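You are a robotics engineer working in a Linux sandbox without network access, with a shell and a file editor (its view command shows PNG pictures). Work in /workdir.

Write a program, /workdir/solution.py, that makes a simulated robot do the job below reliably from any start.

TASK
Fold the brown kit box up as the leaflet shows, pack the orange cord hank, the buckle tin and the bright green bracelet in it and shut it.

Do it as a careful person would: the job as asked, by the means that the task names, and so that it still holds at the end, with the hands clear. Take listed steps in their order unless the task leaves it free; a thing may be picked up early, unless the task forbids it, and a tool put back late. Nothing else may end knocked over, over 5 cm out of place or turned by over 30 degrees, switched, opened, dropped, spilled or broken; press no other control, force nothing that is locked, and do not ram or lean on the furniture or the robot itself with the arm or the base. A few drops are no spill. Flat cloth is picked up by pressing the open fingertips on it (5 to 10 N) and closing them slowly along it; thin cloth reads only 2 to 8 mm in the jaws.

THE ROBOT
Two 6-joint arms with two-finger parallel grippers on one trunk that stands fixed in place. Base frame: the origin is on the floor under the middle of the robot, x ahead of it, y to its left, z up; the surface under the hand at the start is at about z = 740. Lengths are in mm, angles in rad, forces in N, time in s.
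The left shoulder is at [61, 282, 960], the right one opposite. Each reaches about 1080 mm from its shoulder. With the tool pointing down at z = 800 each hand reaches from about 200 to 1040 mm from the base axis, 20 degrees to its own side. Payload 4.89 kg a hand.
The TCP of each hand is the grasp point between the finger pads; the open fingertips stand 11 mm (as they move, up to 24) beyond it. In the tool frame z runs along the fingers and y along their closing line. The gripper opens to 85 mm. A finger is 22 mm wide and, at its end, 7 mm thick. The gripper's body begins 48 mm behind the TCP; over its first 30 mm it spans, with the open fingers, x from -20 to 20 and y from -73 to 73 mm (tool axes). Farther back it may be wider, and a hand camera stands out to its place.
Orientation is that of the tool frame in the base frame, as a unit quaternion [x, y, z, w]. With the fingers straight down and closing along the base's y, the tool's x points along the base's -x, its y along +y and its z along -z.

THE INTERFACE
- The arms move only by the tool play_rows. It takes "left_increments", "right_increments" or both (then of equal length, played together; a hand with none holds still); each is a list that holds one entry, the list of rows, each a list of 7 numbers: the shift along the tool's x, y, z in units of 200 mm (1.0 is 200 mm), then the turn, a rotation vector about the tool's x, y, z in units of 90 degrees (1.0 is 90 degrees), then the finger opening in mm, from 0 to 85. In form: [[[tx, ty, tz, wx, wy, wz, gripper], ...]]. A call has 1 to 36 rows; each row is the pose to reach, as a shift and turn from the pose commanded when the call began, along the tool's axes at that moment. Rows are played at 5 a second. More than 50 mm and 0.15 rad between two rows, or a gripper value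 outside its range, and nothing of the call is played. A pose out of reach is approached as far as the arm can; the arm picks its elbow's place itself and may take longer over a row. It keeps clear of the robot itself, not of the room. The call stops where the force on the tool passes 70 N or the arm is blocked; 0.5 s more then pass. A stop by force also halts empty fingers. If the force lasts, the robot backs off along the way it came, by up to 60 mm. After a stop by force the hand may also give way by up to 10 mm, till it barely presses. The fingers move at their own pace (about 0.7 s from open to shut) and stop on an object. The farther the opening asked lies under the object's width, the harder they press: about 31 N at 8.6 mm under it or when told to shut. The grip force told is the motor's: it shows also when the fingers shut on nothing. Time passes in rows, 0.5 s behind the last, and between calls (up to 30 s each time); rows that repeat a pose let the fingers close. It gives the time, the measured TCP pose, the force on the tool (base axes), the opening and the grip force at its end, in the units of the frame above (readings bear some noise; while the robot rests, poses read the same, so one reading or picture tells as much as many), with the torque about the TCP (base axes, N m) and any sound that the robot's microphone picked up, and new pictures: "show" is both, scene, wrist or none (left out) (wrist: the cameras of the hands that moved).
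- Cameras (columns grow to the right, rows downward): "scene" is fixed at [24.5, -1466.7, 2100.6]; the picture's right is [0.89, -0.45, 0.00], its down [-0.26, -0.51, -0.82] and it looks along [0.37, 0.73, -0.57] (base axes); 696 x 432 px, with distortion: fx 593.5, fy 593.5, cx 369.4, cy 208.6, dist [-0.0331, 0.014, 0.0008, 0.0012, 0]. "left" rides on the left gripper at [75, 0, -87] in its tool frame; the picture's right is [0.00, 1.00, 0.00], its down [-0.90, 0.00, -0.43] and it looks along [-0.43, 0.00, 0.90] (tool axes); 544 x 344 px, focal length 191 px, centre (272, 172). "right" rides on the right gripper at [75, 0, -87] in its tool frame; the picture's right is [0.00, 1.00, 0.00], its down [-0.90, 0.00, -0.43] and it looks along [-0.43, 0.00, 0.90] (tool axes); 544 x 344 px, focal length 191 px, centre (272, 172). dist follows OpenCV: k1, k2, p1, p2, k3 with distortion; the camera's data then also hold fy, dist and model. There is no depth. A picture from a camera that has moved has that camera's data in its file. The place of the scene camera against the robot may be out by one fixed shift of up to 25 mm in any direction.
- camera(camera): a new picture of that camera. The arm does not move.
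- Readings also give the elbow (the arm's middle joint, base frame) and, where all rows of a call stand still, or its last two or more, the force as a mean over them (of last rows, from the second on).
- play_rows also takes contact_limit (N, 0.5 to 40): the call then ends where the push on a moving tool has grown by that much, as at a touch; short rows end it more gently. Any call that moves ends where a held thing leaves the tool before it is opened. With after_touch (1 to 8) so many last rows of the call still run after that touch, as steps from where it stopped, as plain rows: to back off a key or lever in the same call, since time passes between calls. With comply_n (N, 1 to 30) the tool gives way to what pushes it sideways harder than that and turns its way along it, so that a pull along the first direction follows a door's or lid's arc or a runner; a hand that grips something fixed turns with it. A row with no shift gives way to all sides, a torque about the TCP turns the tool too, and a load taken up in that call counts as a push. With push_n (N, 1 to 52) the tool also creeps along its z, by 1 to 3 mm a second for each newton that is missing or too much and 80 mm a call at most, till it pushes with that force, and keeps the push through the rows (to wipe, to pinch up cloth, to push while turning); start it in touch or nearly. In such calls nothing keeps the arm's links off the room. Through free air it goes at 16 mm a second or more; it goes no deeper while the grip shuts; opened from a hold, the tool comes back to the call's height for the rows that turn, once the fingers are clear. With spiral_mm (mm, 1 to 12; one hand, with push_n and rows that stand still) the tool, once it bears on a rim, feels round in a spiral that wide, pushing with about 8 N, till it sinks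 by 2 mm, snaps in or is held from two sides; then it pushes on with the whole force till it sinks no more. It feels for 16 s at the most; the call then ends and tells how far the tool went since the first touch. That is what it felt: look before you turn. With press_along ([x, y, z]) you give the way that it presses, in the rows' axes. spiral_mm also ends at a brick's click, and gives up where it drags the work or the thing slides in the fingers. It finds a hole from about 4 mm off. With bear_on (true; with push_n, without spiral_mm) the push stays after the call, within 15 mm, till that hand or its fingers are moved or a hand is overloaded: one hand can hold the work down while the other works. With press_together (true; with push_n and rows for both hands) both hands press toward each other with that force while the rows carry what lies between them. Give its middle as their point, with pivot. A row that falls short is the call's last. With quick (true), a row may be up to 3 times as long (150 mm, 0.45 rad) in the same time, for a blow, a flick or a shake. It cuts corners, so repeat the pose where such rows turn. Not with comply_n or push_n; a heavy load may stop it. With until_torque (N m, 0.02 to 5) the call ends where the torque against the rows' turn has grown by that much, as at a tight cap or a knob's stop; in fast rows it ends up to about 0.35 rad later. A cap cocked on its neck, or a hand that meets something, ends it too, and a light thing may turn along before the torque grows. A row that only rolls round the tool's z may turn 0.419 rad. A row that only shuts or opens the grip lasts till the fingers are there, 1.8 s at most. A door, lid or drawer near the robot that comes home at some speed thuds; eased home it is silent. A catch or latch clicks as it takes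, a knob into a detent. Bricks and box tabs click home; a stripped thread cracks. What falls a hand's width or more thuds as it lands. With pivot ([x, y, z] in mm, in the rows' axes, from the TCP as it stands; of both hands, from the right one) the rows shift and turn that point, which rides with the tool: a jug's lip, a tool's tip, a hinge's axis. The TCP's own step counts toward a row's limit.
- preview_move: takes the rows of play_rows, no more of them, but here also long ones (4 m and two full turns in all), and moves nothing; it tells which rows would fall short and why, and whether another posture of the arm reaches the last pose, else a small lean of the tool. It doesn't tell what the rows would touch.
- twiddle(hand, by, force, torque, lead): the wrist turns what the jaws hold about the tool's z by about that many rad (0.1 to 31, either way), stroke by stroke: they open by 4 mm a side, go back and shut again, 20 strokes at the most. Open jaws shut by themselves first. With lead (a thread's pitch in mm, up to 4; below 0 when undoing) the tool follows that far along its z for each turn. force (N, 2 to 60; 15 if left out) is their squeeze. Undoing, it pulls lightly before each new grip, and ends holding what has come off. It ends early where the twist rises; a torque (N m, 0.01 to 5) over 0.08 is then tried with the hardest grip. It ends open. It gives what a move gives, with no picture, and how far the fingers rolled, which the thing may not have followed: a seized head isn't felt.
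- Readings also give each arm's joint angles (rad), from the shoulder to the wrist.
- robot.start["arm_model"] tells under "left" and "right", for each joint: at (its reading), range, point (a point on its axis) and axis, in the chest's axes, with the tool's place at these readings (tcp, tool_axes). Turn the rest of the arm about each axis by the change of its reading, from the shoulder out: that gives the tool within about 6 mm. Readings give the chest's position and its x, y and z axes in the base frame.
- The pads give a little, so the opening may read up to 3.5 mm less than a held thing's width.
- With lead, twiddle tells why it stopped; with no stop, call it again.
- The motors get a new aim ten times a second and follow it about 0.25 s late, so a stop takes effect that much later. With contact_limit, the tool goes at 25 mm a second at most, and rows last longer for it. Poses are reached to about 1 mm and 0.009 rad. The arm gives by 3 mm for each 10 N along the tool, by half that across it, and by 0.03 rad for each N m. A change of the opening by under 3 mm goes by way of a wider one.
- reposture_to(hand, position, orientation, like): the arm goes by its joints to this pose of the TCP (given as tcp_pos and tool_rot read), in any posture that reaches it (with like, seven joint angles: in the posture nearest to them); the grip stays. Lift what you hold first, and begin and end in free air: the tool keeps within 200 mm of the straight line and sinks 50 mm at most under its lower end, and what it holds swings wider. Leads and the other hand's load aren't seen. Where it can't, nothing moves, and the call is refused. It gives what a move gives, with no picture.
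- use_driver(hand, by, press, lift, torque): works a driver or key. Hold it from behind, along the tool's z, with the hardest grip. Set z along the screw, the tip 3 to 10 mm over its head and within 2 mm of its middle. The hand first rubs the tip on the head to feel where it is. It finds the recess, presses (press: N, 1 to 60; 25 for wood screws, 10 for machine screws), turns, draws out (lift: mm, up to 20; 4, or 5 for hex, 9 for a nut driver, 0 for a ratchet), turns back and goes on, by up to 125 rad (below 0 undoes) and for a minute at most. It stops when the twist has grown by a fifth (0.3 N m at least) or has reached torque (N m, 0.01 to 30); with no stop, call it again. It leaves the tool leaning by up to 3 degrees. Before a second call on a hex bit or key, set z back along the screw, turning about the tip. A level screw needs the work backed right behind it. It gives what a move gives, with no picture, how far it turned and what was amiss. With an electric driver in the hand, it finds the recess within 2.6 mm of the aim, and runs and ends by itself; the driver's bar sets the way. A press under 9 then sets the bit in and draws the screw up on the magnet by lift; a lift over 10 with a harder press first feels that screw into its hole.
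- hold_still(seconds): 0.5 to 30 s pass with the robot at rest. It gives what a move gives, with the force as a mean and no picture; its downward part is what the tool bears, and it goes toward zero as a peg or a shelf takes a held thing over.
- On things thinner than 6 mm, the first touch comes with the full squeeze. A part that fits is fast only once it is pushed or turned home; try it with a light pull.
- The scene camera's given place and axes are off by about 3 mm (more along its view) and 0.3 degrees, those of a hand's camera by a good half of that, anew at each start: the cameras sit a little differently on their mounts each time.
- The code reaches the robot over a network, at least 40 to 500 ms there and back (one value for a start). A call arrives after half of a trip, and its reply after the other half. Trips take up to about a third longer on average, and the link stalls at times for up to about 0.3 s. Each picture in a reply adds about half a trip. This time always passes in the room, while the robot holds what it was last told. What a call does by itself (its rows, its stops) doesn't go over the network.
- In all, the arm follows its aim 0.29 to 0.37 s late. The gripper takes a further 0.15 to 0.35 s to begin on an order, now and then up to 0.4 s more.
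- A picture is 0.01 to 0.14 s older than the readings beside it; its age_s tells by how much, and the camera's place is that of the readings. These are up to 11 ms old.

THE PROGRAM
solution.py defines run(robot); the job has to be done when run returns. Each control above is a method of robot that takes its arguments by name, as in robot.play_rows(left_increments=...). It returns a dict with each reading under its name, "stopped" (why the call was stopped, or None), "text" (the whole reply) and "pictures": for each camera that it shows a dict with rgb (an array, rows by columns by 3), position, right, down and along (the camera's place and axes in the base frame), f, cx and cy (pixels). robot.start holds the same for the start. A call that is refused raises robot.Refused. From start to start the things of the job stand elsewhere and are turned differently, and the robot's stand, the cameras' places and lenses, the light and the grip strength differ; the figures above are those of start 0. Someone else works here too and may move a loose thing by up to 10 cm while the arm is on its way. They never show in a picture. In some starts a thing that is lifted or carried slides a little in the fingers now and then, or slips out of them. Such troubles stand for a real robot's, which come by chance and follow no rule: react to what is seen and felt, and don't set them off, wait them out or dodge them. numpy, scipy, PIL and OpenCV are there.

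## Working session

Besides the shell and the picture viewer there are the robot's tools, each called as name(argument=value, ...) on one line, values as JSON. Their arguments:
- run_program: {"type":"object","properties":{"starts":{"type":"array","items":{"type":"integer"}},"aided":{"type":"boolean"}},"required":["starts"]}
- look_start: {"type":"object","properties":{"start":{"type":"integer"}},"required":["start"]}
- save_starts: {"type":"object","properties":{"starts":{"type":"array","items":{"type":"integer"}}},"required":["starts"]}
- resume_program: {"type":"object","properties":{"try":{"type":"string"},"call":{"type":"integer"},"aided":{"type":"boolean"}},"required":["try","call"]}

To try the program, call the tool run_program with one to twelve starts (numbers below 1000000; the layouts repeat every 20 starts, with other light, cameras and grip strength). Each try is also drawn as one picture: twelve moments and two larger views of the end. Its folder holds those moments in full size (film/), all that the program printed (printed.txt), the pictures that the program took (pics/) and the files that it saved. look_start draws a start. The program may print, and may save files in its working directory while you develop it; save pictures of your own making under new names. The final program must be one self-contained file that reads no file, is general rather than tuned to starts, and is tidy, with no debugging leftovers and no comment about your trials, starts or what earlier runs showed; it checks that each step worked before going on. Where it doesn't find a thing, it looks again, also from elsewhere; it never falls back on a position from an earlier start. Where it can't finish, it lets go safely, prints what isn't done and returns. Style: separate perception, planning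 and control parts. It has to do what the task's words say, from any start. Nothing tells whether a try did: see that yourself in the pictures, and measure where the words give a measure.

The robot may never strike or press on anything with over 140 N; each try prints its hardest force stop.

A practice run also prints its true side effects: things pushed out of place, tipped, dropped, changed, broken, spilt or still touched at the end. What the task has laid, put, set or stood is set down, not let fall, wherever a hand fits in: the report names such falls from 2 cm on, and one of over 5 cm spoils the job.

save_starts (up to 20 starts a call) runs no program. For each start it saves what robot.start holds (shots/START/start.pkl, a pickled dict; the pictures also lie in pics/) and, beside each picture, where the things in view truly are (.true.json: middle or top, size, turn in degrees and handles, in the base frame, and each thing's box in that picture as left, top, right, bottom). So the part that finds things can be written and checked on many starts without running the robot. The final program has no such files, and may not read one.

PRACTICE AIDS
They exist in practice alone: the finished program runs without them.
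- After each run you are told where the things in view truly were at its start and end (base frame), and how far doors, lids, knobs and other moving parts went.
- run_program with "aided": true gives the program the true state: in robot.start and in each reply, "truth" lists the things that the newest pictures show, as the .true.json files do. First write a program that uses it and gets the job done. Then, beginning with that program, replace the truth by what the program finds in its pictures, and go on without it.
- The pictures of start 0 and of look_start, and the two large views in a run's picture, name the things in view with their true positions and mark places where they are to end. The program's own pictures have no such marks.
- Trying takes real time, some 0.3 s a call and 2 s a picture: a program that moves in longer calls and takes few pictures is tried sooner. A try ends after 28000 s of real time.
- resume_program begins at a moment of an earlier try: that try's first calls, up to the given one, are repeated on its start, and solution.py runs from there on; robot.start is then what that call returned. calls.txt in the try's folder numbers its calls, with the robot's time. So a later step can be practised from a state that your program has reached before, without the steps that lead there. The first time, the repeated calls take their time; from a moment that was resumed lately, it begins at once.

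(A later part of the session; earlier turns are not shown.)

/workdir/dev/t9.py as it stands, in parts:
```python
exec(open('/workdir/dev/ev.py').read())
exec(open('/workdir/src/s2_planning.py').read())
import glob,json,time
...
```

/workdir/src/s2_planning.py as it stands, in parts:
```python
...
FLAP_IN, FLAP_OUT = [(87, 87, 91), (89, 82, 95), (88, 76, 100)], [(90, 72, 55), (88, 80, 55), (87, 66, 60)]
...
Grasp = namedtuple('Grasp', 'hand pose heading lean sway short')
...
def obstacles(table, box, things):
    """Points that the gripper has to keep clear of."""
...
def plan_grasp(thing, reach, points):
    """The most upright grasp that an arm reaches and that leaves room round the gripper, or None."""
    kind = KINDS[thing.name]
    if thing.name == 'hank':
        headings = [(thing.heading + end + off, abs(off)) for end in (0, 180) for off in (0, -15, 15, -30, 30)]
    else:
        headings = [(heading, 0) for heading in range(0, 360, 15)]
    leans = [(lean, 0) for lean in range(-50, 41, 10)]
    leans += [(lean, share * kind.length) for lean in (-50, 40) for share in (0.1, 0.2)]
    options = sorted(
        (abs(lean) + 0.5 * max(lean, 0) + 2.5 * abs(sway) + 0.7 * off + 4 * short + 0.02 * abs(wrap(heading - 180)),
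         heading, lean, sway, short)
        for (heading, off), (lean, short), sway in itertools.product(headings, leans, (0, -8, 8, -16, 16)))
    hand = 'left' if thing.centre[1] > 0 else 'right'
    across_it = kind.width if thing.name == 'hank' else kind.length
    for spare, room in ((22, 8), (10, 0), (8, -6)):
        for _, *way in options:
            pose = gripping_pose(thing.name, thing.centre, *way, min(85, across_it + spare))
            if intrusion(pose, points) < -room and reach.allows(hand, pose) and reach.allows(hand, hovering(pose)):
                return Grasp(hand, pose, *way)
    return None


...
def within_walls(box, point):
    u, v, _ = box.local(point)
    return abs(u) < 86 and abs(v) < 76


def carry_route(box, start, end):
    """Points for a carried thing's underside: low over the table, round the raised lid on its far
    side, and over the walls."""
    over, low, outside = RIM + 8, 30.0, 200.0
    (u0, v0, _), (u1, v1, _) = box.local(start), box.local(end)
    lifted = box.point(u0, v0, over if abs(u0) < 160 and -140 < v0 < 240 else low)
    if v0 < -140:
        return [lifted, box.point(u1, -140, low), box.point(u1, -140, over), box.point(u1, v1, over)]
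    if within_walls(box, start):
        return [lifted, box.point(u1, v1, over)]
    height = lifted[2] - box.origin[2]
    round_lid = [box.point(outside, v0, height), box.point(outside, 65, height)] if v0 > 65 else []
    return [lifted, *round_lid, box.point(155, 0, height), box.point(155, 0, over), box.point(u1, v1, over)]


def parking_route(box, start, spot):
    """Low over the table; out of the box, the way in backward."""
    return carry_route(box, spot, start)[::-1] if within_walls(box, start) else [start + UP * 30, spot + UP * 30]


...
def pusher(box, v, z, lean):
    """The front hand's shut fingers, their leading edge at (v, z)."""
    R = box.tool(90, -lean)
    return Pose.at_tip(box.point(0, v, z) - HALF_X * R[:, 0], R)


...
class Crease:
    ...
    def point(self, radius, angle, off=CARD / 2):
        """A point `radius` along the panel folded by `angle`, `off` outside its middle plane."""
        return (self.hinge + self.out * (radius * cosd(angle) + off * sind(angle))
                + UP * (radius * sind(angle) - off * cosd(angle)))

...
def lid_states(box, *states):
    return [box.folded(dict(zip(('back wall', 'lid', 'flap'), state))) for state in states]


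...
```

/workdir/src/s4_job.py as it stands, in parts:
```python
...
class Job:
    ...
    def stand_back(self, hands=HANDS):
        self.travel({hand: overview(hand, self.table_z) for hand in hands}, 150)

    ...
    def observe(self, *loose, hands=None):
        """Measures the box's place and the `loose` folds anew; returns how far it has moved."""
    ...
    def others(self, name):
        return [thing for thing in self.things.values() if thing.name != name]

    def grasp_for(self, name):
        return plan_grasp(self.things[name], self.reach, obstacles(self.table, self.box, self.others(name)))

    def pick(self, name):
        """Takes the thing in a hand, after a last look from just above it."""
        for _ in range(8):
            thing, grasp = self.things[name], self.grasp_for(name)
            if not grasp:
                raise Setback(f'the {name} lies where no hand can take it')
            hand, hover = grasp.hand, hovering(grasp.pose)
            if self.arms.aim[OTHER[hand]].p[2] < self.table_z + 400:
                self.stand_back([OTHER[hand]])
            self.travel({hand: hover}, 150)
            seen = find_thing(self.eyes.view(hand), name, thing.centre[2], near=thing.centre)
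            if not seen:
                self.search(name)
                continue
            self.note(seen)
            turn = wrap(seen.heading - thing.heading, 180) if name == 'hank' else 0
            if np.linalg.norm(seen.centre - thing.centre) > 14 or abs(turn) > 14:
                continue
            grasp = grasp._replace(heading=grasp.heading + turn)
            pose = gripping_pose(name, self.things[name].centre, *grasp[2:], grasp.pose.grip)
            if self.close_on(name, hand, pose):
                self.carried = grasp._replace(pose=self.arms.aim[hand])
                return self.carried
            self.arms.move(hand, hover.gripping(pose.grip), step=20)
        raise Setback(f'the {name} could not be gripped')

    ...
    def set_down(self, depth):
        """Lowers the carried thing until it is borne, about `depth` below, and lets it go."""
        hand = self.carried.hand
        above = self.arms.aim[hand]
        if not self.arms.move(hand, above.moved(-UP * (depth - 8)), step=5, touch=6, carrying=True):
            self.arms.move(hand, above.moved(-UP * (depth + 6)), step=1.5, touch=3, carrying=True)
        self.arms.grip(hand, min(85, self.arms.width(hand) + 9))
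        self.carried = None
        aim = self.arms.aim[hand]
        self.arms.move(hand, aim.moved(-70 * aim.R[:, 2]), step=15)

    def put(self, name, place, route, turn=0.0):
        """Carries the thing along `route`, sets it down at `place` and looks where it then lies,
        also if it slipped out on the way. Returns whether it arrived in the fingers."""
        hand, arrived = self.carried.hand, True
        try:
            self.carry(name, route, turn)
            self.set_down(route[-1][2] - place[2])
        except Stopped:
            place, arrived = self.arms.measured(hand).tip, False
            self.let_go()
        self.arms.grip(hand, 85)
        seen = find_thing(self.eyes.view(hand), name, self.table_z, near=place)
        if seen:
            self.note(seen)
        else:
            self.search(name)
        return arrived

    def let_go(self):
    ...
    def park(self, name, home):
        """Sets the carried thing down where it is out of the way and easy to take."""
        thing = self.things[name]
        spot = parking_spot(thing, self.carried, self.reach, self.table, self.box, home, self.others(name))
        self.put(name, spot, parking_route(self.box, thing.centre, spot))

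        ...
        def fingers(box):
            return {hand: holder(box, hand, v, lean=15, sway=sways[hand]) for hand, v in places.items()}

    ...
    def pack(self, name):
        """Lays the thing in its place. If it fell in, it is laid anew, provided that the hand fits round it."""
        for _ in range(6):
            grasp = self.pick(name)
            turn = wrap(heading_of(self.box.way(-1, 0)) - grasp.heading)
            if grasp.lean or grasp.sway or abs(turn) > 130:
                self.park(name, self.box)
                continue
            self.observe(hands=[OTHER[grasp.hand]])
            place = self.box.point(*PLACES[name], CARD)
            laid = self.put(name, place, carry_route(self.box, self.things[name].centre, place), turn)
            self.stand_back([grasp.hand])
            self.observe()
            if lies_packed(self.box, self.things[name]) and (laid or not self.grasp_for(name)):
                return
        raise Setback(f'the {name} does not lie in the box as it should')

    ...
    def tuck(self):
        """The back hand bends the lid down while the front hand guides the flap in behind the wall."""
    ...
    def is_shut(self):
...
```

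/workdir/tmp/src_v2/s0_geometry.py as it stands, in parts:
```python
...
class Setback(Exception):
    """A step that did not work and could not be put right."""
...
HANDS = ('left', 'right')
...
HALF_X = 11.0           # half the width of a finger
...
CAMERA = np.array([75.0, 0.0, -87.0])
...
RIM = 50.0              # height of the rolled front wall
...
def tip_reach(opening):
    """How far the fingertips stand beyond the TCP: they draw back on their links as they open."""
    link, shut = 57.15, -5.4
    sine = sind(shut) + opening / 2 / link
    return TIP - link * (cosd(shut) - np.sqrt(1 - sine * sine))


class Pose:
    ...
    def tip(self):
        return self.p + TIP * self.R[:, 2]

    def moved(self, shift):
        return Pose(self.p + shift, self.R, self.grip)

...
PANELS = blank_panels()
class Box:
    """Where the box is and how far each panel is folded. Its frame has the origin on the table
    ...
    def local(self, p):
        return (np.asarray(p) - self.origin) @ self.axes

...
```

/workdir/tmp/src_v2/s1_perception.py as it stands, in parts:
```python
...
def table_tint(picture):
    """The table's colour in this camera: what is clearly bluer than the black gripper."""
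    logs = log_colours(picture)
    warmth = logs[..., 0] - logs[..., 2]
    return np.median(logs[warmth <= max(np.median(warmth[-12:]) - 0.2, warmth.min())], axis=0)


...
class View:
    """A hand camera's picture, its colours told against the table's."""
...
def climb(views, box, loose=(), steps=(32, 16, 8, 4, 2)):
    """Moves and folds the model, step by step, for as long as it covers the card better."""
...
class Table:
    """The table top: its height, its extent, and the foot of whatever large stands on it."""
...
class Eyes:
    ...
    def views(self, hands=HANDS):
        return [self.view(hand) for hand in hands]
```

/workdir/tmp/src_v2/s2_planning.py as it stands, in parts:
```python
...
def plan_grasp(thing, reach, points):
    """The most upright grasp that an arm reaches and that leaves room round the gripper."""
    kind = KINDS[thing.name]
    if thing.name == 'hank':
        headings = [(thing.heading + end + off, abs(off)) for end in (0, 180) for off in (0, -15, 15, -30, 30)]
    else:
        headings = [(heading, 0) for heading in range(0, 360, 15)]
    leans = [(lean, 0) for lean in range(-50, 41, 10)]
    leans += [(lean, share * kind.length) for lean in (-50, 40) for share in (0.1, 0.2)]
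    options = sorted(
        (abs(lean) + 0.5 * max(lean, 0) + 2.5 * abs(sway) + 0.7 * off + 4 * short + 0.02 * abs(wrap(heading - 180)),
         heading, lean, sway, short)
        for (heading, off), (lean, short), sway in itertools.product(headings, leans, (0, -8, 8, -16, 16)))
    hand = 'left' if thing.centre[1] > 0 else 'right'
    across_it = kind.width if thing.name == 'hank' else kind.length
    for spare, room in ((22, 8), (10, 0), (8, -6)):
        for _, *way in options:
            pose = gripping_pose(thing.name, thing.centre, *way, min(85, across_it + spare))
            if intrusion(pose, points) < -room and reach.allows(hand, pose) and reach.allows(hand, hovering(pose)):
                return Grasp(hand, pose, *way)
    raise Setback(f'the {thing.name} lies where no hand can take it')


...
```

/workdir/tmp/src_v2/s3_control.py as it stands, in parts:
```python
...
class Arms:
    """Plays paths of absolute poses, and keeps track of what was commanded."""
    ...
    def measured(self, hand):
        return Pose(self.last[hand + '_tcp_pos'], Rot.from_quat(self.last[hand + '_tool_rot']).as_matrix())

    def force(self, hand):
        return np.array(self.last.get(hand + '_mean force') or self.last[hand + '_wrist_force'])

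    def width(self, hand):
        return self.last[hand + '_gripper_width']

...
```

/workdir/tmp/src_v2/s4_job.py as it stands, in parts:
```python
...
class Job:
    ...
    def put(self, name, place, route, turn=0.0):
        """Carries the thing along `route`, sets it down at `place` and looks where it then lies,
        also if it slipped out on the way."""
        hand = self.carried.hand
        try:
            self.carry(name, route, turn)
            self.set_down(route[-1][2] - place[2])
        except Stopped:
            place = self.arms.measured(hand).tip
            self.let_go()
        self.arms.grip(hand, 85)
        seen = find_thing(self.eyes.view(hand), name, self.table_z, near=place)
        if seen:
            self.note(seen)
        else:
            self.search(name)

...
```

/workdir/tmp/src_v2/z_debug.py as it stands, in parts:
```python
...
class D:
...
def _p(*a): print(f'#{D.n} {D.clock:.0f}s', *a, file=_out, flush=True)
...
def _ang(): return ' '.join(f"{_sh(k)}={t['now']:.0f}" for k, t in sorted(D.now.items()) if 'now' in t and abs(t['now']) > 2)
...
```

```bash
cd /workdir && cat > dev/tuck.py <<'E'
import sys,glob,pickle,json,numpy as np
from PIL import Image
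src=''.join(open(f).read() for f in sorted(glob.glob('/workdir/src/s?_*.py'))); exec(src)
np.set_printoptions(precision=1,suppress=True,linewidth=200)
def load(f):
    p=json.load(open(f[:-4]+'.json')); p['rgb']=np.array(Image.open(f).convert('RGB')); return p
def tucks(run):
    L=pickle.load(open(f'{run}/log.pkl','rb')); cams=[e for e in L if 'cam' in e]
    fs=sorted(f for f in glob.glob(f'{run}/pics/*.png') if '/000_' not in f)
    if len(fs)!=len(cams): return
    tints={}
    for e,f in zip(cams,fs):
        e['f']=f
        if e['cam'] not in tints: tints[e['cam']]=table_tint(load(f))
    box=None; mounts={h:np.zeros(6) for h in HANDS}
    for e in L:
        if 'got' in e: box=Box(*e['got']); mounts.update(e['mounts'])
        elif box and box.folds['back wall']>10 and e['cam']==box.front_hand:
            p=json.load(open(e['f'][:-4]+'.json')); c=box.local(p['position'])
            want=box.local(pusher(box,-100,62,20).p+pusher(box,-100,62,20).R@CAMERA)
            if np.linalg.norm(c-want)<6: yield e,box,View(load(e['f']),e['cam'],tints[e['cam']],mounts[e['cam']])
if __name__=='__main__':
  for run in sorted(glob.glob('/workdir/runs/0[56]*')):
    if run.split('/')[-1]<'054': continue
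    for e,box,view in tucks(run):
        res=[climb([view],b,steps=(4,2)) for b in lid_states(box,*FLAP_IN,*FLAP_OUT)]
        k=int(np.argmax([r[0] for r in res])); t=e['truth']
        print(run[14:],e['n'],'IN ' if k<3 else 'OUT',k,[int(r[0]-res[k][0]) for r in res],box.local(res[k][1].origin)[:2], '' if not t else (box.local(t['box']['centre'])[:2] if 'box' in t else None,*[round(t[n]['now']) if n in t else None for n in('back wall','lid','lid flap')]))
E
python3 dev/tuck.py
```

```text
054_start22 355 IN  1 [-127, 0, -3619, -6014, -2688, -14244] [-0.1 -4. ] (array([-0.4, -4. ]), 87, 85, 91)
054_start26 334 IN  0 [0, -1138, -5330, -7499, -3981, -15919] [-2. -2.] (array([ 0. , -4.3]), 87, 87, 91)
054_start28 331 IN  0 [0, -30, -4059, -6232, -3020, -15291] [-1.9 -4.1] (array([ 0.3, -5.4]), 86, 85, 91)
054_start29 315 IN  1 [-1667, 0, -1283, -3879, -862, -12761] [ 0. -2.] (array([-0.4, -4.1]), 86, 81, 92)
054_start30 301 IN  1 [-331, 0, -3993, -6550, -2931, -15801] [-1.9 -4. ] (array([-1.9, -5.3]), 87, 84, 92)
054_start31 343 IN  1 [-955, 0, -4200, -6816, -3427, -14004] [-0. -4.] (array([-0.2, -5.8]), 88, 83, 93)
054_start32 338 IN  1 [-320, 0, -3655, -6012, -2835, -14623] [-2. -4.] (array([-0.3, -5.9]), 87, 85, 91)
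056_start100 312 IN  1 [-829, 0, -3694, -6048, -2914, -14873] [ 0.1 -4. ] 
056_start101 345 IN  1 [-69, 0, -3943, -6397, -3094, -14840] [-1.9 -6. ] 
056_start102 328 IN  1 [-961, 0, -3209, -5767, -2620, -13680] [-0.2 -4. ] 
056_start113 356 IN  1 [-574, 0, -3560, -6201, -2987, -14624] [ 0. -6.] 
056_start114 347 IN  1 [-22, 0, -3932, -6253, -2920, -14976] [-1.9 -4. ] 
056_start115 348 IN  1 [-1121, 0, -3300, -5917, -2824, -14546] [-2. -6.] 
056_start116 350 IN  1 [-115, 0, -3613, -6074, -2848, -14505] [ 0.1 -4. ] 
056_start117 315 IN  1 [-1218, 0, -3146, -6016, -2594, -14408] [  0.2 -10. ] 
056_start118 327 IN  1 [-1007, 0, -4327, -6476, -3433, -15243] [-2. -2.] 
056_start119 319 IN  0 [0, -521, -4727, -6711, -3471, -15556] [-2. -0.] 
057_start43 315 IN  1 [-365, 0, -4118, -6447, -3077, -15201] [-0. -4.] (array([-0.8, -5.8]), 87, 84, 92)
057_start44 339 IN  0 [0, -326, -4131, -6277, -2965, -15397] [ 0. -4.] (array([ 0.8, -4.4]), 87, 85, 92)
057_start45 352 IN  1 [-756, 0, -3627, -6077, -2806, -14409] [ 0.1 -8. ] (array([-0.2, -7.7]), 87, 84, 92)
057_start46 345 IN  1 [-860, 0, -3913, -6342, -3192, -15039] [ 0.1 -4. ] (array([ 0.2, -4.9]), 87, 83, 92)
057_start47 314 IN  1 [-1397, 0, -3929, -6500, -3119, -14635] [ 0.1 -6. ] (array([ 0.2, -6.3]), 88, 83, 93)
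057_start48 309 IN  1 [-361, 0, -3926, -6320, -2991, -14492] [-2. -4.] (array([-0.6, -3.2]), 90, 81, 95)
057_start49 395 IN  1 [-1307, 0, -2249, -4717, -2361, -11831] [0. 2.] (array([ 1.2, -0.5]), 90, 79, 96)
057_start50 303 IN  1 [-431, 0, -3862, -6172, -3161, -14852] [-1.9 -4. ] (array([-2.3, -4.2]), 88, 83, 93)
057_start52 320 IN  1 [-440, 0, -4108, -6858, -3238, -16547] [ 0. -4.] (array([-0.4, -7.1]), 87, 84, 92)
061_start103 387 IN  2 [-4127, -2819, 0, -2771, -1824, -10323] [2. 0.] 
061_start103 430 IN  1 [-456, 0, -3831, -6082, -2759, -13964] [-1.9 -4. ] 
061_start104 362 IN  1 [-342, 0, -3816, -6731, -3132, -15381] [-1.9 -8. ] 
061_start105 326 IN  1 [-242, 0, -3647, -6497, -2917, -14551] [-2.1 -6. ] 
061_start106 351 IN  1 [-399, 0, -3667, -5628, -2643, -13705] [ 0. -2.] 
061_start107 331 IN  1 [-160, 0, -3931, -6094, -2719, -12556] [ 0. -4.] 
061_start108 361 IN  1 [-664, 0, -3986, -6242, -2825, -14900] [-0. -2.] 
061_start109 298 IN  1 [-82, 0, -4299, -6132, -3063, -15286] [-2. -2.] 
061_start110 347 IN  1 [-119, 0, -4228, -6257, -3168, -14622] [-2. -2.] 
061_start111 325 IN  1 [-516, 0, -4033, -6569, -2980, -14814] [-0.1 -6. ] 
061_start112 315 IN  1 [-1193, 0, -3791, -6221, -2820, -14683] [ 0. -4.] 
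062_start1 395 IN  1 [-755, 0, -3103, -5295, -936, -14296] [  0.4 -22. ] (array([ -0., -12.]), 89, 82, 56)
062_start1 431 OUT 3 [-2670, -2004, -556, 0, -9, -9511] [ -1.7 -16. ] (array([ 0.8, -7.2]), 89, 77, 19)
062_start1 464 OUT 3 [-5585, -4690, -2910, 0, -2904, -9917] [  0.4 -16. ] (array([ 1.3, -8.4]), 88, 75, 26)
062_start1 497 OUT 4 [-3223, -2989, -340, -711, 0, -9633] [ -1.6 -14. ] (array([ 0.2, -5.5]), 89, 77, 34)
062_start1 530 IN  1 [-864, 0, -2634, -4362, -330, -13066] [  0.6 -20. ] (array([ 1.4, -9.3]), 86, 84, 48)
062_start2 430 IN  0 [0, -320, -4414, -7249, -3588, -15865] [-2. -6.] (array([-3.2, -7.5]), 87, 85, 91)
062_start3 401 IN  1 [-722, 0, -3666, -6095, -2810, -14141] [ 0.1 -6. ] (array([-1.1, -6.6]), 87, 84, 92)
062_start8 396 IN  0 [0, -724, -4555, -7378, -3423, -15597] [-0.1 -6. ] (array([-0.3, -7.2]), 87, 86, 91)
```

```bash
cd /workdir && cat src/x_roll.py src/x_trace.py; cat > src/x_tuck.py <<'E'

# dev: resume just before the tuck
def _state(j, tag, cam=None):
    b = j.box0; a = j.arms
    j.robot.camera(camera=cam or b.front_hand); t = D.now.get('box'); s = ''
    for h in (b.front_hand, b.back_hand):
        m = a.measured(h); tip = m.p + tip_reach(a.width(h)) * m.R[:, 2]
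        s += f" {'F' if h == b.front_hand else 'B'}{b.local(tip + (HALF_X * m.R[:, 0] if h == b.front_hand else 0))[1:]} f{(b.axes.T @ a.force(h))[1:]}"
    print(tag, s, '|', *[f"{D.now[k]['now']:.0f}" if k in D.now else '-' for k in ('back wall', 'lid', 'lid flap')], (b.local(t['centre'])[:2], t['tilt']) if t else '')
def _setup(robot):
    j = Job(robot); j.stand_back(); views = j.eyes.views(); t = D.T['box']
    j.table_z = 739.7
    j.table = Table(views, j.table_z)
    folds = {n: 90 for n in PANELS if n != 'base'} | {'back wall': 45, 'lid': D.T['lid']['now'], 'flap': 59, 'near wing': 94, 'far wing': 94}
    j.box = Box([*t['centre'][:2], j.table_z], t['yaw'] + 90, folds)
    j.observe(); j.box0 = j.box
    print(_ang(), j.box.origin, j.box.heading)
    return j
def _stepwise(j):
    mv = j.arms.move
    def move(hand, *path, **k):
        r = False
        for i, p in enumerate(path):
            r = mv(hand, p, **(k if i == len(path) - 1 else {**k, 'rest': 0}))
            if j.arms.aim[j.box.back_hand].tip[2] < 840: _state(j, 'F' if hand == j.box.front_hand else 'B')
        return r
    j.arms.move = move
def _run(robot):
    j = _setup(robot); _stepwise(j); j.tuck(); print(j.box.folds['flap'])
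E
./mk.sh x_tuck.py
```

```text
OFF = 2.5
_traced('roll_front', None); _traced('seat_tabs', None)
def _run(robot):
    j = Job(robot); robot.camera(camera='left'); robot.camera(camera='right'); t = D.T['box']; j.table_z = 739.7
    f = {side_name(s): 90 for s in (-1, 1)} | {ear_name(s, e): 92 for s in (-1, 1) for e in (-1, 1)}
    b = Box([*t['centre'][:2], 739.7], t['yaw'] + 90, f); j.box = b; j.holding = b.back_hand
    j.arms.aim[b.back_hand] = j.arms.aim[b.back_hand].moved(-UP * 20)
    j.lift_front(); j.box = Box(b.point(0, OFF), b.heading, f | {'front wall': 26})
    j.observe = lambda *a, **k: 0
    full = globals()['rolling_paths']; n = [0]
    def cut(box):
        n[0] += 1; d, r, s = full(box); _p('state', box.folds['front wall'], _ang()); return d, r, (s[:1] if n[0] == 1 else s)
    globals()['rolling_paths'] = cut
    j.fold_front()

_traced('roll_front', None); _traced('tuck', None); _traced('press_lid', None)
1799 ../solution.py
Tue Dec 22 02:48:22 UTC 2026
```

resume_program(try="062_start1", call=372, aided=true)

```text
start 1: the program ran to its end; ended at 832 s after 4 calls; force stops 1, the hardest at 86 N; side effects: kb bracelet was dropped, not set down; buckle tin was let fall 3 cm into its place; bright green bracelet was let fall 10 cm into its place; picture: runs/063_start1/film.png
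truly, at the start (base frame, mm): brown kit box middle [751.0, 109.0, 741.0], turned -156.0 degrees; orange cord hank middle [881.0, 345.0, 750.0], turned 69.0 degrees; brown kit box inside top [752.0, 108.0, 743.0], turned -156.0 degrees; buckle tin middle [665.0, -174.0, 749.0], turned -18.0 degrees; bright green bracelet middle [827.0, -306.0, 749.0], turned 65.0 degrees; brown kit box right lid wing middle [740.0, -113.0, 741.0], turned to 0.0 degrees (shut 90.0, open 0.0); brown kit box inner wall middle [688.0, 250.0, 741.0], turned to 0.0 degrees (shut 90.0, open 0.0); brown kit box wall top middle [699.0, 225.0, 741.0], turned to -0.0 degrees (shut 90.0, open 0.0); brown kit box right front ear middle [609.0, 158.0, 741.0], turned to -0.0 degrees (shut 90.0, open 0.0); brown kit box front wall middle [710.0, 201.0, 741.0], turned to -0.0 degrees (shut 90.0, open 0.0); brown kit box right back ear middle [691.0, -27.0, 741.0], turned to 0.0 degrees (shut 90.0, open 0.0); brown kit box lid flap middle [867.0, -152.0, 741.0], turned to 0.0 degrees (shut 90.0, open 0.0); brown kit box lid middle [830.0, -69.0, 741.0], turned to 0.0 degrees (shut 90.0, open 0.0); brown kit box right side middle [650.0, 64.0, 741.0], turned to 0.0 degrees (shut 90.0, open 0.0); brown kit box left front ear middle [810.0, 247.0, 741.0], turned to -0.0 degrees (shut 90.0, open 0.0); brown kit box back wall middle [792.0, 18.0, 741.0], turned to -0.0 degrees (shut 90.0, open 0.0)
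truly, at the end (base frame, mm): brown kit box middle [590.0, -49.0, 741.0], turned -120.0 degrees; orange cord hank middle [881.0, 345.0, 750.0], turned 69.0 degrees; brown kit box inside top [592.0, -50.0, 743.0], turned -120.0 degrees; buckle tin middle [612.0, -29.0, 752.0], turned -31.0 degrees; bright green bracelet middle [721.0, 16.0, 750.0], turned 62.0 degrees; brown kit box right back ear middle [622.0, -137.0, 765.0], turned to 93.4 degrees (shut 90.0, open 0.0); brown kit box right side middle [547.0, -124.0, 765.0], turned to 89.4 degrees (shut 90.0, open 0.0)
truly, parts that move: brown kit box right lid wing turns from 90 (shut) to 0 (open) degrees: 0 at the start, 0 to 0.4 on the way, 0.3 at the end; brown kit box inner wall turns from 90 (shut) to 0 (open) degrees: 0 at the start, 0 to 0 on the way, 0 at the end; brown kit box wall top turns from 90 (shut) to 0 (open) degrees: -0 at the start, -0 to 1.1 on the way, 0.3 at the end; brown kit box right front ear turns from 90 (shut) to 0 (open) degrees: -0 at the start, -57.1 to 0.2 on the way, -28.1 at the end; brown kit box front wall turns from 90 (shut) to 0 (open) degrees: -0 at the start, -33.4 to 0.1 on the way, -23.9 at the end; brown kit box right back ear turns from 90 (shut) to 0 (open) degrees: 0 at the start, -57.1 to 165.5 on the way, 93.4 at the end; brown kit box lid flap turns from 90 (shut) to 0 (open) degrees: 0 at the start, 0 to 0.3 on the way, 0 at the end; brown kit box lid turns from 90 (shut) to 0 (open) degrees: 0 at the start, -0.1 to 0.3 on the way, -0 at the end
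Traceback (most recent call last):
  File "solution.py", line 1768, in run
    try: _run(_Robot(robot))
         ~~~~^^^^^^^^^^^^^^^
  File "solution.py", line 1799, in _run
    j = _setup(robot); _stepwise(j); j.tuck(); print(j.box.folds['flap'])
  File "solution.py", line 1784, in _setup
    folds = {n: 90 for n in PANELS if n != 'base'} | {'back wall': 45, 'lid': D.T['lid']['now'], 'flap': 59, 'near wing': 94, 'far wing': 94}
                                                                              ~~~^^^^^^^
KeyError: 'lid'
```

```bash
cd /workdir && python3 - <<'E'
def sub(f,a,b):
    s=open(f).read(); assert s.count(a)==1,(f,a,s.count(a)); open(f,'w').write(s.replace(a,b))
P,J='src/s2_planning.py','src/s4_job.py'
# no re-pick
sub(P,'''    """The most upright grasp that an arm reaches and that leaves room round the gripper, or None."""''','''    """The most upright grasp that an arm reaches and that leaves room round the gripper."""''')
sub(P,'''                return Grasp(hand, pose, *way)
    return None
''','''                return Grasp(hand, pose, *way)
    raise Setback(f'the {thing.name} lies where no hand can take it')
''')
sub(J,'''    def grasp_for(self, name):
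        return plan_grasp(self.things[name], self.reach, obstacles(self.table, self.box, self.others(name)))

''','')
sub(J,'''            thing, grasp = self.things[name], self.grasp_for(name)
            if not grasp:
                raise Setback(f'the {name} lies where no hand can take it')
''','''            thing = self.things[name]
            grasp = plan_grasp(thing, self.reach, obstacles(self.table, self.box, self.others(name)))
''')
sub(J,''' Returns whether it arrived in the fingers."""
        hand, arrived = self.carried.hand, True''','''"""
        hand = self.carried.hand''')
sub(J,'''place, arrived = self.arms.measured(hand).tip, False''','''place = self.arms.measured(hand).tip''')
sub(J,'''        return arrived
''','')
sub(J,'''        """Lays the thing in its place. If it fell in, it is laid anew, provided that the hand fits round it."""
''','')
sub(J,'laid = self.put(','self.put(')
sub(J,' and (laid or not self.grasp_for(name)):',':')
# lower carry
s=open(P).read(); a=s.index('def carry_route'); b=s.index('def parking_route')
s=s[:a]+'''def carry_route(box, start, end):
    """Points for a carried thing's underside: low over the table, round the raised lid on its far
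    side, over a wall, and lower again as soon as it is past."""
    over, inside, low, outside = RIM + 8, RIM - 6, 30.0, 200.0
    (u0, v0, _), (u1, v1, _) = box.local(start), box.local(end)
    height = over if abs(u0) < 160 and -140 < v0 < 240 else low
    if v0 < -140:
        way, past = [(u1, -140, low), (u1, -140, over)], (u1, min(v1, -10))
    elif within_walls(box, start):
        way, past = [], (u1, v1)
    else:
        way = [(outside, v0, height), (outside, 65, height)] if v0 > 65 else []
        way, past = [*way, (155, 0, height), (155, 0, over)], (max(u1, 20), v1)
    return [box.point(*p) for p in ((u0, v0, height), *way, (*past, over), (*past, inside), (u1, v1, inside))]


'''+s[b:]
open(P,'w').write(s)
E
cat > src/x_tuck.py <<'E'

# dev: traces the tuck step by step, and repeats it with offsets
OFFSETS = (0, 0, 6, -5, 10)
def _state(j, tag):
    b = j.box0; a = j.arms
    j.robot.camera(camera=b.front_hand); t = D.now.get('box'); s = ''
    for h in (b.front_hand, b.back_hand):
        m = a.measured(h); tip = m.p + tip_reach(a.width(h)) * m.R[:, 2]
        s += f" {'F' if h == b.front_hand else 'B'}{b.local(tip + (HALF_X * m.R[:, 0] if h == b.front_hand else 0))[1:]} f{(b.axes.T @ a.force(h))[1:]}"
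    _p('T', tag, s, '|', *[f"{D.now[k]['now']:.0f}" if k in D.now else '-' for k in ('back wall', 'lid', 'lid flap')], f"{b.local(t['centre'])[:2]} t{t['tilt']}" if t else '')
_shut = Job.shut
def _shut1(j):
    hold = j.hold_rim
    for n, off in enumerate(OFFSETS):
        def hold_rim():
            hold(); j.box0 = j.box; _p('T == tuck', n, 'off', off, _ang())
            j.box = Box(j.box.point(0, off), j.box.heading, j.box.folds)
            j.arms.move = move
        def move(hand, *path, **k):
            for i, p in enumerate(path):
                r = Arms.move(j.arms, hand, p, **(k if i == len(path) - 1 else {**k, 'rest': 0}))
                if j.arms.aim[j.box.back_hand].tip[2] < 812: _state(j, 'F' if hand == j.box.front_hand else 'B')
            return r
        j.hold_rim = hold_rim
        j.tuck(); del j.arms.move; j.hold_rim = hold
        for hand, away in ((j.box.back_hand, 60), (j.box.front_hand, -60)):
            j.arms.move(hand, j.arms.aim[hand].moved(j.box.way(0, away, 80)), step=8)
        j.is_shut(); _p('T after', _ang())
        if D.T['lid flap']['now'] > 80 or D.T['lid flap']['now'] < 45: break
    _shut(j)
Job.shut = _shut1
E
./mk.sh x_tuck.py
```

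```text
1796 ../solution.py
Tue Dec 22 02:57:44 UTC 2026
```

run_program(starts=[1,3,21,6], aided=true)

```text
start 1: the program ran to its end; ended at 838 s after 389 calls; force stops 0; side effects: none; picture: runs/064_start1/film.png
truly, at the start (base frame, mm): brown kit box middle [751.0, 109.0, 741.0], turned -156.0 degrees; orange cord hank middle [881.0, 345.0, 750.0], turned 69.0 degrees; brown kit box inside top [752.0, 108.0, 743.0], turned -156.0 degrees; buckle tin middle [665.0, -174.0, 749.0], turned -18.0 degrees; bright green bracelet middle [827.0, -306.0, 749.0], turned 65.0 degrees; brown kit box right lid wing middle [740.0, -113.0, 741.0], turned to 0.0 degrees (shut 90.0, open 0.0); brown kit box inner wall middle [688.0, 250.0, 741.0], turned to 0.0 degrees (shut 90.0, open 0.0); brown kit box wall top middle [699.0, 225.0, 741.0], turned to -0.0 degrees (shut 90.0, open 0.0); brown kit box right front ear middle [609.0, 158.0, 741.0], turned to -0.0 degrees (shut 90.0, open 0.0); brown kit box front wall middle [710.0, 201.0, 741.0], turned to -0.0 degrees (shut 90.0, open 0.0); brown kit box right back ear middle [691.0, -27.0, 741.0], turned to 0.0 degrees (shut 90.0, open 0.0); brown kit box lid flap middle [867.0, -152.0, 741.0], turned to 0.0 degrees (shut 90.0, open 0.0); brown kit box lid middle [830.0, -69.0, 741.0], turned to 0.0 degrees (shut 90.0, open 0.0); brown kit box right side middle [650.0, 64.0, 741.0], turned to 0.0 degrees (shut 90.0, open 0.0); brown kit box left front ear middle [810.0, 247.0, 741.0], turned to -0.0 degrees (shut 90.0, open 0.0); brown kit box back wall middle [792.0, 18.0, 741.0], turned to -0.0 degrees (shut 90.0, open 0.0)
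truly, at the end (base frame, mm): brown kit box middle [694.0, 8.0, 741.0], turned -180.0 degrees; brown kit box inside top [694.0, 7.0, 743.0], turned -180.0 degrees; brown kit box wall top middle [693.0, 82.0, 788.0], turned to 92.8 degrees (shut 90.0, open 0.0)
truly, parts that move: brown kit box right lid wing turns from 90 (shut) to 0 (open) degrees: 0 at the start, -0.1 to 160.3 on the way, 94 at the end; brown kit box inner wall turns from 90 (shut) to 0 (open) degrees: 0 at the start, 0 to 109.7 on the way, 86.3 at the end; brown kit box wall top turns from 90 (shut) to 0 (open) degrees: -0 at the start, -0 to 98.2 on the way, 92.8 at the end; brown kit box right front ear turns from 90 (shut) to 0 (open) degrees: -0 at the start, -61.3 to 164.6 on the way, 89.6 at the end; brown kit box front wall turns from 90 (shut) to 0 (open) degrees: -0 at the start, -0 to 90.6 on the way, 89.4 at the end; brown kit box right back ear turns from 90 (shut) to 0 (open) degrees: 0 at the start, -61.3 to 161.6 on the way, 89.4 at the end; brown kit box lid flap turns from 90 (shut) to 0 (open) degrees: 0 at the start, 0 to 110.8 on the way, 85.8 at the end; brown kit box lid turns from 90 (shut) to 0 (open) degrees: 0 at the start, -0.2 to 93.8 on the way, 93.8 at the end
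The box is folded, packed and shut.

start 3: the program ran to its end; ended at 840 s after 382 calls; force stops 0; side effects: none; picture: runs/064_start3/film.png
truly, at the start (base frame, mm): brown kit box middle [774.0, 43.0, 741.0], turned 159.0 degrees; orange cord hank middle [866.0, 345.0, 750.0], turned -116.0 degrees; brown kit box inside top [774.0, 41.0, 743.0], turned 159.0 degrees; buckle tin middle [709.0, -350.0, 749.0], turned 14.0 degrees; bright green bracelet middle [967.0, -113.0, 749.0], turned -45.0 degrees; brown kit box lid flap middle [670.0, -223.0, 741.0], turned to 0.0 degrees (shut 90.0, open 0.0); brown kit box right front ear middle [709.0, 178.0, 741.0], turned to -0.0 degrees (shut 90.0, open 0.0); brown kit box right side middle [672.0, 83.0, 741.0], turned to -0.0 degrees (shut 90.0, open 0.0); brown kit box left lid wing middle [795.0, -178.0, 741.0], turned to 0.0 degrees (shut 90.0, open 0.0); brown kit box lid middle [703.0, -139.0, 741.0], turned to -0.0 degrees (shut 90.0, open 0.0); brown kit box front wall middle [811.0, 136.0, 741.0], turned to -0.0 degrees (shut 90.0, open 0.0); brown kit box wall top middle [821.0, 161.0, 741.0], turned to -0.0 degrees (shut 90.0, open 0.0); brown kit box inner wall middle [830.0, 186.0, 741.0], turned to 0.0 degrees (shut 90.0, open 0.0); brown kit box right lid wing middle [609.0, -105.0, 741.0], turned to 0.0 degrees (shut 90.0, open 0.0); brown kit box right back ear middle [636.0, -10.0, 741.0], turned to 0.0 degrees (shut 90.0, open 0.0); brown kit box back wall middle [738.0, -51.0, 741.0], turned to -0.0 degrees (shut 90.0, open 0.0)
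truly, at the end (base frame, mm): brown kit box middle [738.0, 11.0, 741.0], turned -180.0 degrees; brown kit box inside top [738.0, 9.0, 743.0], turned -180.0 degrees
truly, parts that move: brown kit box lid flap turns from 90 (shut) to 0 (open) degrees: 0 at the start, 0 to 111.2 on the way, 85.9 at the end; brown kit box right front ear turns from 90 (shut) to 0 (open) degrees: -0 at the start, -61.3 to 163.8 on the way, 89.6 at the end; brown kit box right side turns from 90 (shut) to 0 (open) degrees: -0 at the start, -1.6 to 155.4 on the way, 91 at the end; brown kit box left lid wing turns from 90 (shut) to 0 (open) degrees: 0 at the start, 0 to 158.9 on the way, 93.4 at the end; brown kit box lid turns from 90 (shut) to 0 (open) degrees: -0 at the start, -0.2 to 93.8 on the way, 93.8 at the end; brown kit box front wall turns from 90 (shut) to 0 (open) degrees: -0 at the start, -0 to 90.5 on the way, 89.4 at the end; brown kit box wall top turns from 90 (shut) to 0 (open) degrees: -0 at the start, -0 to 97.9 on the way, 90.9 at the end; brown kit box inner wall turns from 90 (shut) to 0 (open) degrees: 0 at the start, 0 to 109.1 on the way, 88.2 at the end
The box is folded, packed and shut.

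start 21: the program ran to its end; ended at 906 s after 404 calls; force stops 0; side effects: none; picture: runs/064_start21/film.png
truly, at the start (base frame, mm): brown kit box middle [751.0, 109.0, 741.0], turned -156.0 degrees; orange cord hank middle [881.0, 345.0, 750.0], turned 69.0 degrees; brown kit box inside top [752.0, 108.0, 743.0], turned -156.0 degrees; buckle tin middle [665.0, -174.0, 749.0], turned -18.0 degrees; bright green bracelet middle [827.0, -306.0, 749.0], turned 65.0 degrees; brown kit box right front ear middle [609.0, 158.0, 741.0], turned to -0.0 degrees (shut 90.0, open 0.0); brown kit box inner wall middle [688.0, 250.0, 741.0], turned to 0.0 degrees (shut 90.0, open 0.0); brown kit box wall top middle [699.0, 225.0, 741.0], turned to -0.0 degrees (shut 90.0, open 0.0); brown kit box front wall middle [710.0, 201.0, 741.0], turned to -0.0 degrees (shut 90.0, open 0.0); brown kit box right side middle [650.0, 64.0, 741.0], turned to 0.0 degrees (shut 90.0, open 0.0); brown kit box right lid wing middle [740.0, -113.0, 741.0], turned to 0.0 degrees (shut 90.0, open 0.0); brown kit box right back ear middle [691.0, -27.0, 741.0], turned to 0.0 degrees (shut 90.0, open 0.0); brown kit box left front ear middle [810.0, 247.0, 741.0], turned to -0.0 degrees (shut 90.0, open 0.0); brown kit box lid middle [830.0, -69.0, 741.0], turned to 0.0 degrees (shut 90.0, open 0.0); brown kit box lid flap middle [867.0, -152.0, 741.0], turned to 0.0 degrees (shut 90.0, open 0.0); brown kit box back wall middle [792.0, 18.0, 741.0], turned to -0.0 degrees (shut 90.0, open 0.0)
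truly, at the end (base frame, mm): brown kit box middle [696.0, 10.0, 741.0], turned -179.0 degrees; brown kit box inside top [696.0, 8.0, 743.0], turned -179.0 degrees; brown kit box wall top middle [694.0, 84.0, 788.0], turned to 91.1 degrees (shut 90.0, open 0.0)
truly, parts that move: brown kit box right front ear turns from 90 (shut) to 0 (open) degrees: -0 at the start, -54.4 to 164.1 on the way, 89.6 at the end; brown kit box inner wall turns from 90 (shut) to 0 (open) degrees: 0 at the start, 0 to 110.1 on the way, 88 at the end; brown kit box wall top turns from 90 (shut) to 0 (open) degrees: -0 at the start, -0 to 98.1 on the way, 91.1 at the end; brown kit box front wall turns from 90 (shut) to 0 (open) degrees: -0 at the start, -0 to 90.9 on the way, 89.4 at the end; brown kit box right side turns from 90 (shut) to 0 (open) degrees: 0 at the start, -0.9 to 153.8 on the way, 90 at the end; brown kit box right lid wing turns from 90 (shut) to 0 (open) degrees: 0 at the start, -0.3 to 160.4 on the way, 94.4 at the end; brown kit box right back ear turns from 90 (shut) to 0 (open) degrees: 0 at the start, -54.3 to 163.6 on the way, 89.4 at the end; brown kit box left front ear turns from 90 (shut) to 0 (open) degrees: -0 at the start, -68.2 to 163.7 on the way, 89.6 at the end
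The box is folded, packed and shut.

start 6: the program ran to its end; ended at 889 s after 396 calls; force stops 0; side effects: none; picture: runs/064_start6/film.png
truly, at the start (base frame, mm): brown kit box middle [831.0, 86.0, 741.0], turned 176.0 degrees; orange cord hank middle [970.0, 308.0, 750.0], turned -16.0 degrees; brown kit box inside top [831.0, 84.0, 743.0], turned 176.0 degrees; buckle tin middle [751.0, -286.0, 749.0], turned -148.0 degrees; bright green bracelet middle [924.0, -295.0, 749.0], turned 74.0 degrees; brown kit box right lid wing middle [716.0, -104.0, 741.0], turned to 0.0 degrees (shut 90.0, open 0.0); brown kit box right front ear middle [729.0, 196.0, 741.0], turned to -0.0 degrees (shut 90.0, open 0.0); brown kit box right side middle [721.0, 94.0, 741.0], turned to 0.0 degrees (shut 90.0, open 0.0); brown kit box lid flap middle [809.0, -199.0, 741.0], turned to 0.0 degrees (shut 90.0, open 0.0); brown kit box right back ear middle [714.0, -5.0, 741.0], turned to 0.0 degrees (shut 90.0, open 0.0); brown kit box lid middle [816.0, -109.0, 741.0], turned to 0.0 degrees (shut 90.0, open 0.0); brown kit box front wall middle [839.0, 186.0, 741.0], turned to -0.0 degrees (shut 90.0, open 0.0); brown kit box wall top middle [841.0, 212.0, 741.0], turned to -0.0 degrees (shut 90.0, open 0.0); brown kit box inner wall middle [843.0, 239.0, 741.0], turned to 0.0 degrees (shut 90.0, open 0.0)
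truly, at the end (base frame, mm): brown kit box inside top [695.0, 2.0, 743.0], turned 179.0 degrees; brown kit box wall top middle [696.0, 77.0, 789.0], turned to 89.3 degrees (shut 90.0, open 0.0)
truly, parts that move: brown kit box right lid wing turns from 90 (shut) to 0 (open) degrees: 0 at the start, -0.9 to 158.5 on the way, 93.2 at the end; brown kit box right front ear turns from 90 (shut) to 0 (open) degrees: -0 at the start, -58.8 to 163.4 on the way, 89.6 at the end; brown kit box right side turns from 90 (shut) to 0 (open) degrees: 0 at the start, -0.3 to 154.7 on the way, 91 at the end; brown kit box lid flap turns from 90 (shut) to 0 (open) degrees: 0 at the start, 0 to 112.2 on the way, 85.8 at the end; brown kit box right back ear turns from 90 (shut) to 0 (open) degrees: 0 at the start, -58.8 to 163.2 on the way, 89.5 at the end; brown kit box lid turns from 90 (shut) to 0 (open) degrees: 0 at the start, -0.2 to 93.9 on the way, 93.9 at the end; brown kit box front wall turns from 90 (shut) to 0 (open) degrees: -0 at the start, -0 to 90.5 on the way, 89.4 at the end; brown kit box wall top turns from 90 (shut) to 0 (open) degrees: -0 at the start, -0 to 97.7 on the way, 89.3 at the end
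The box is folded, packed and shut.
```

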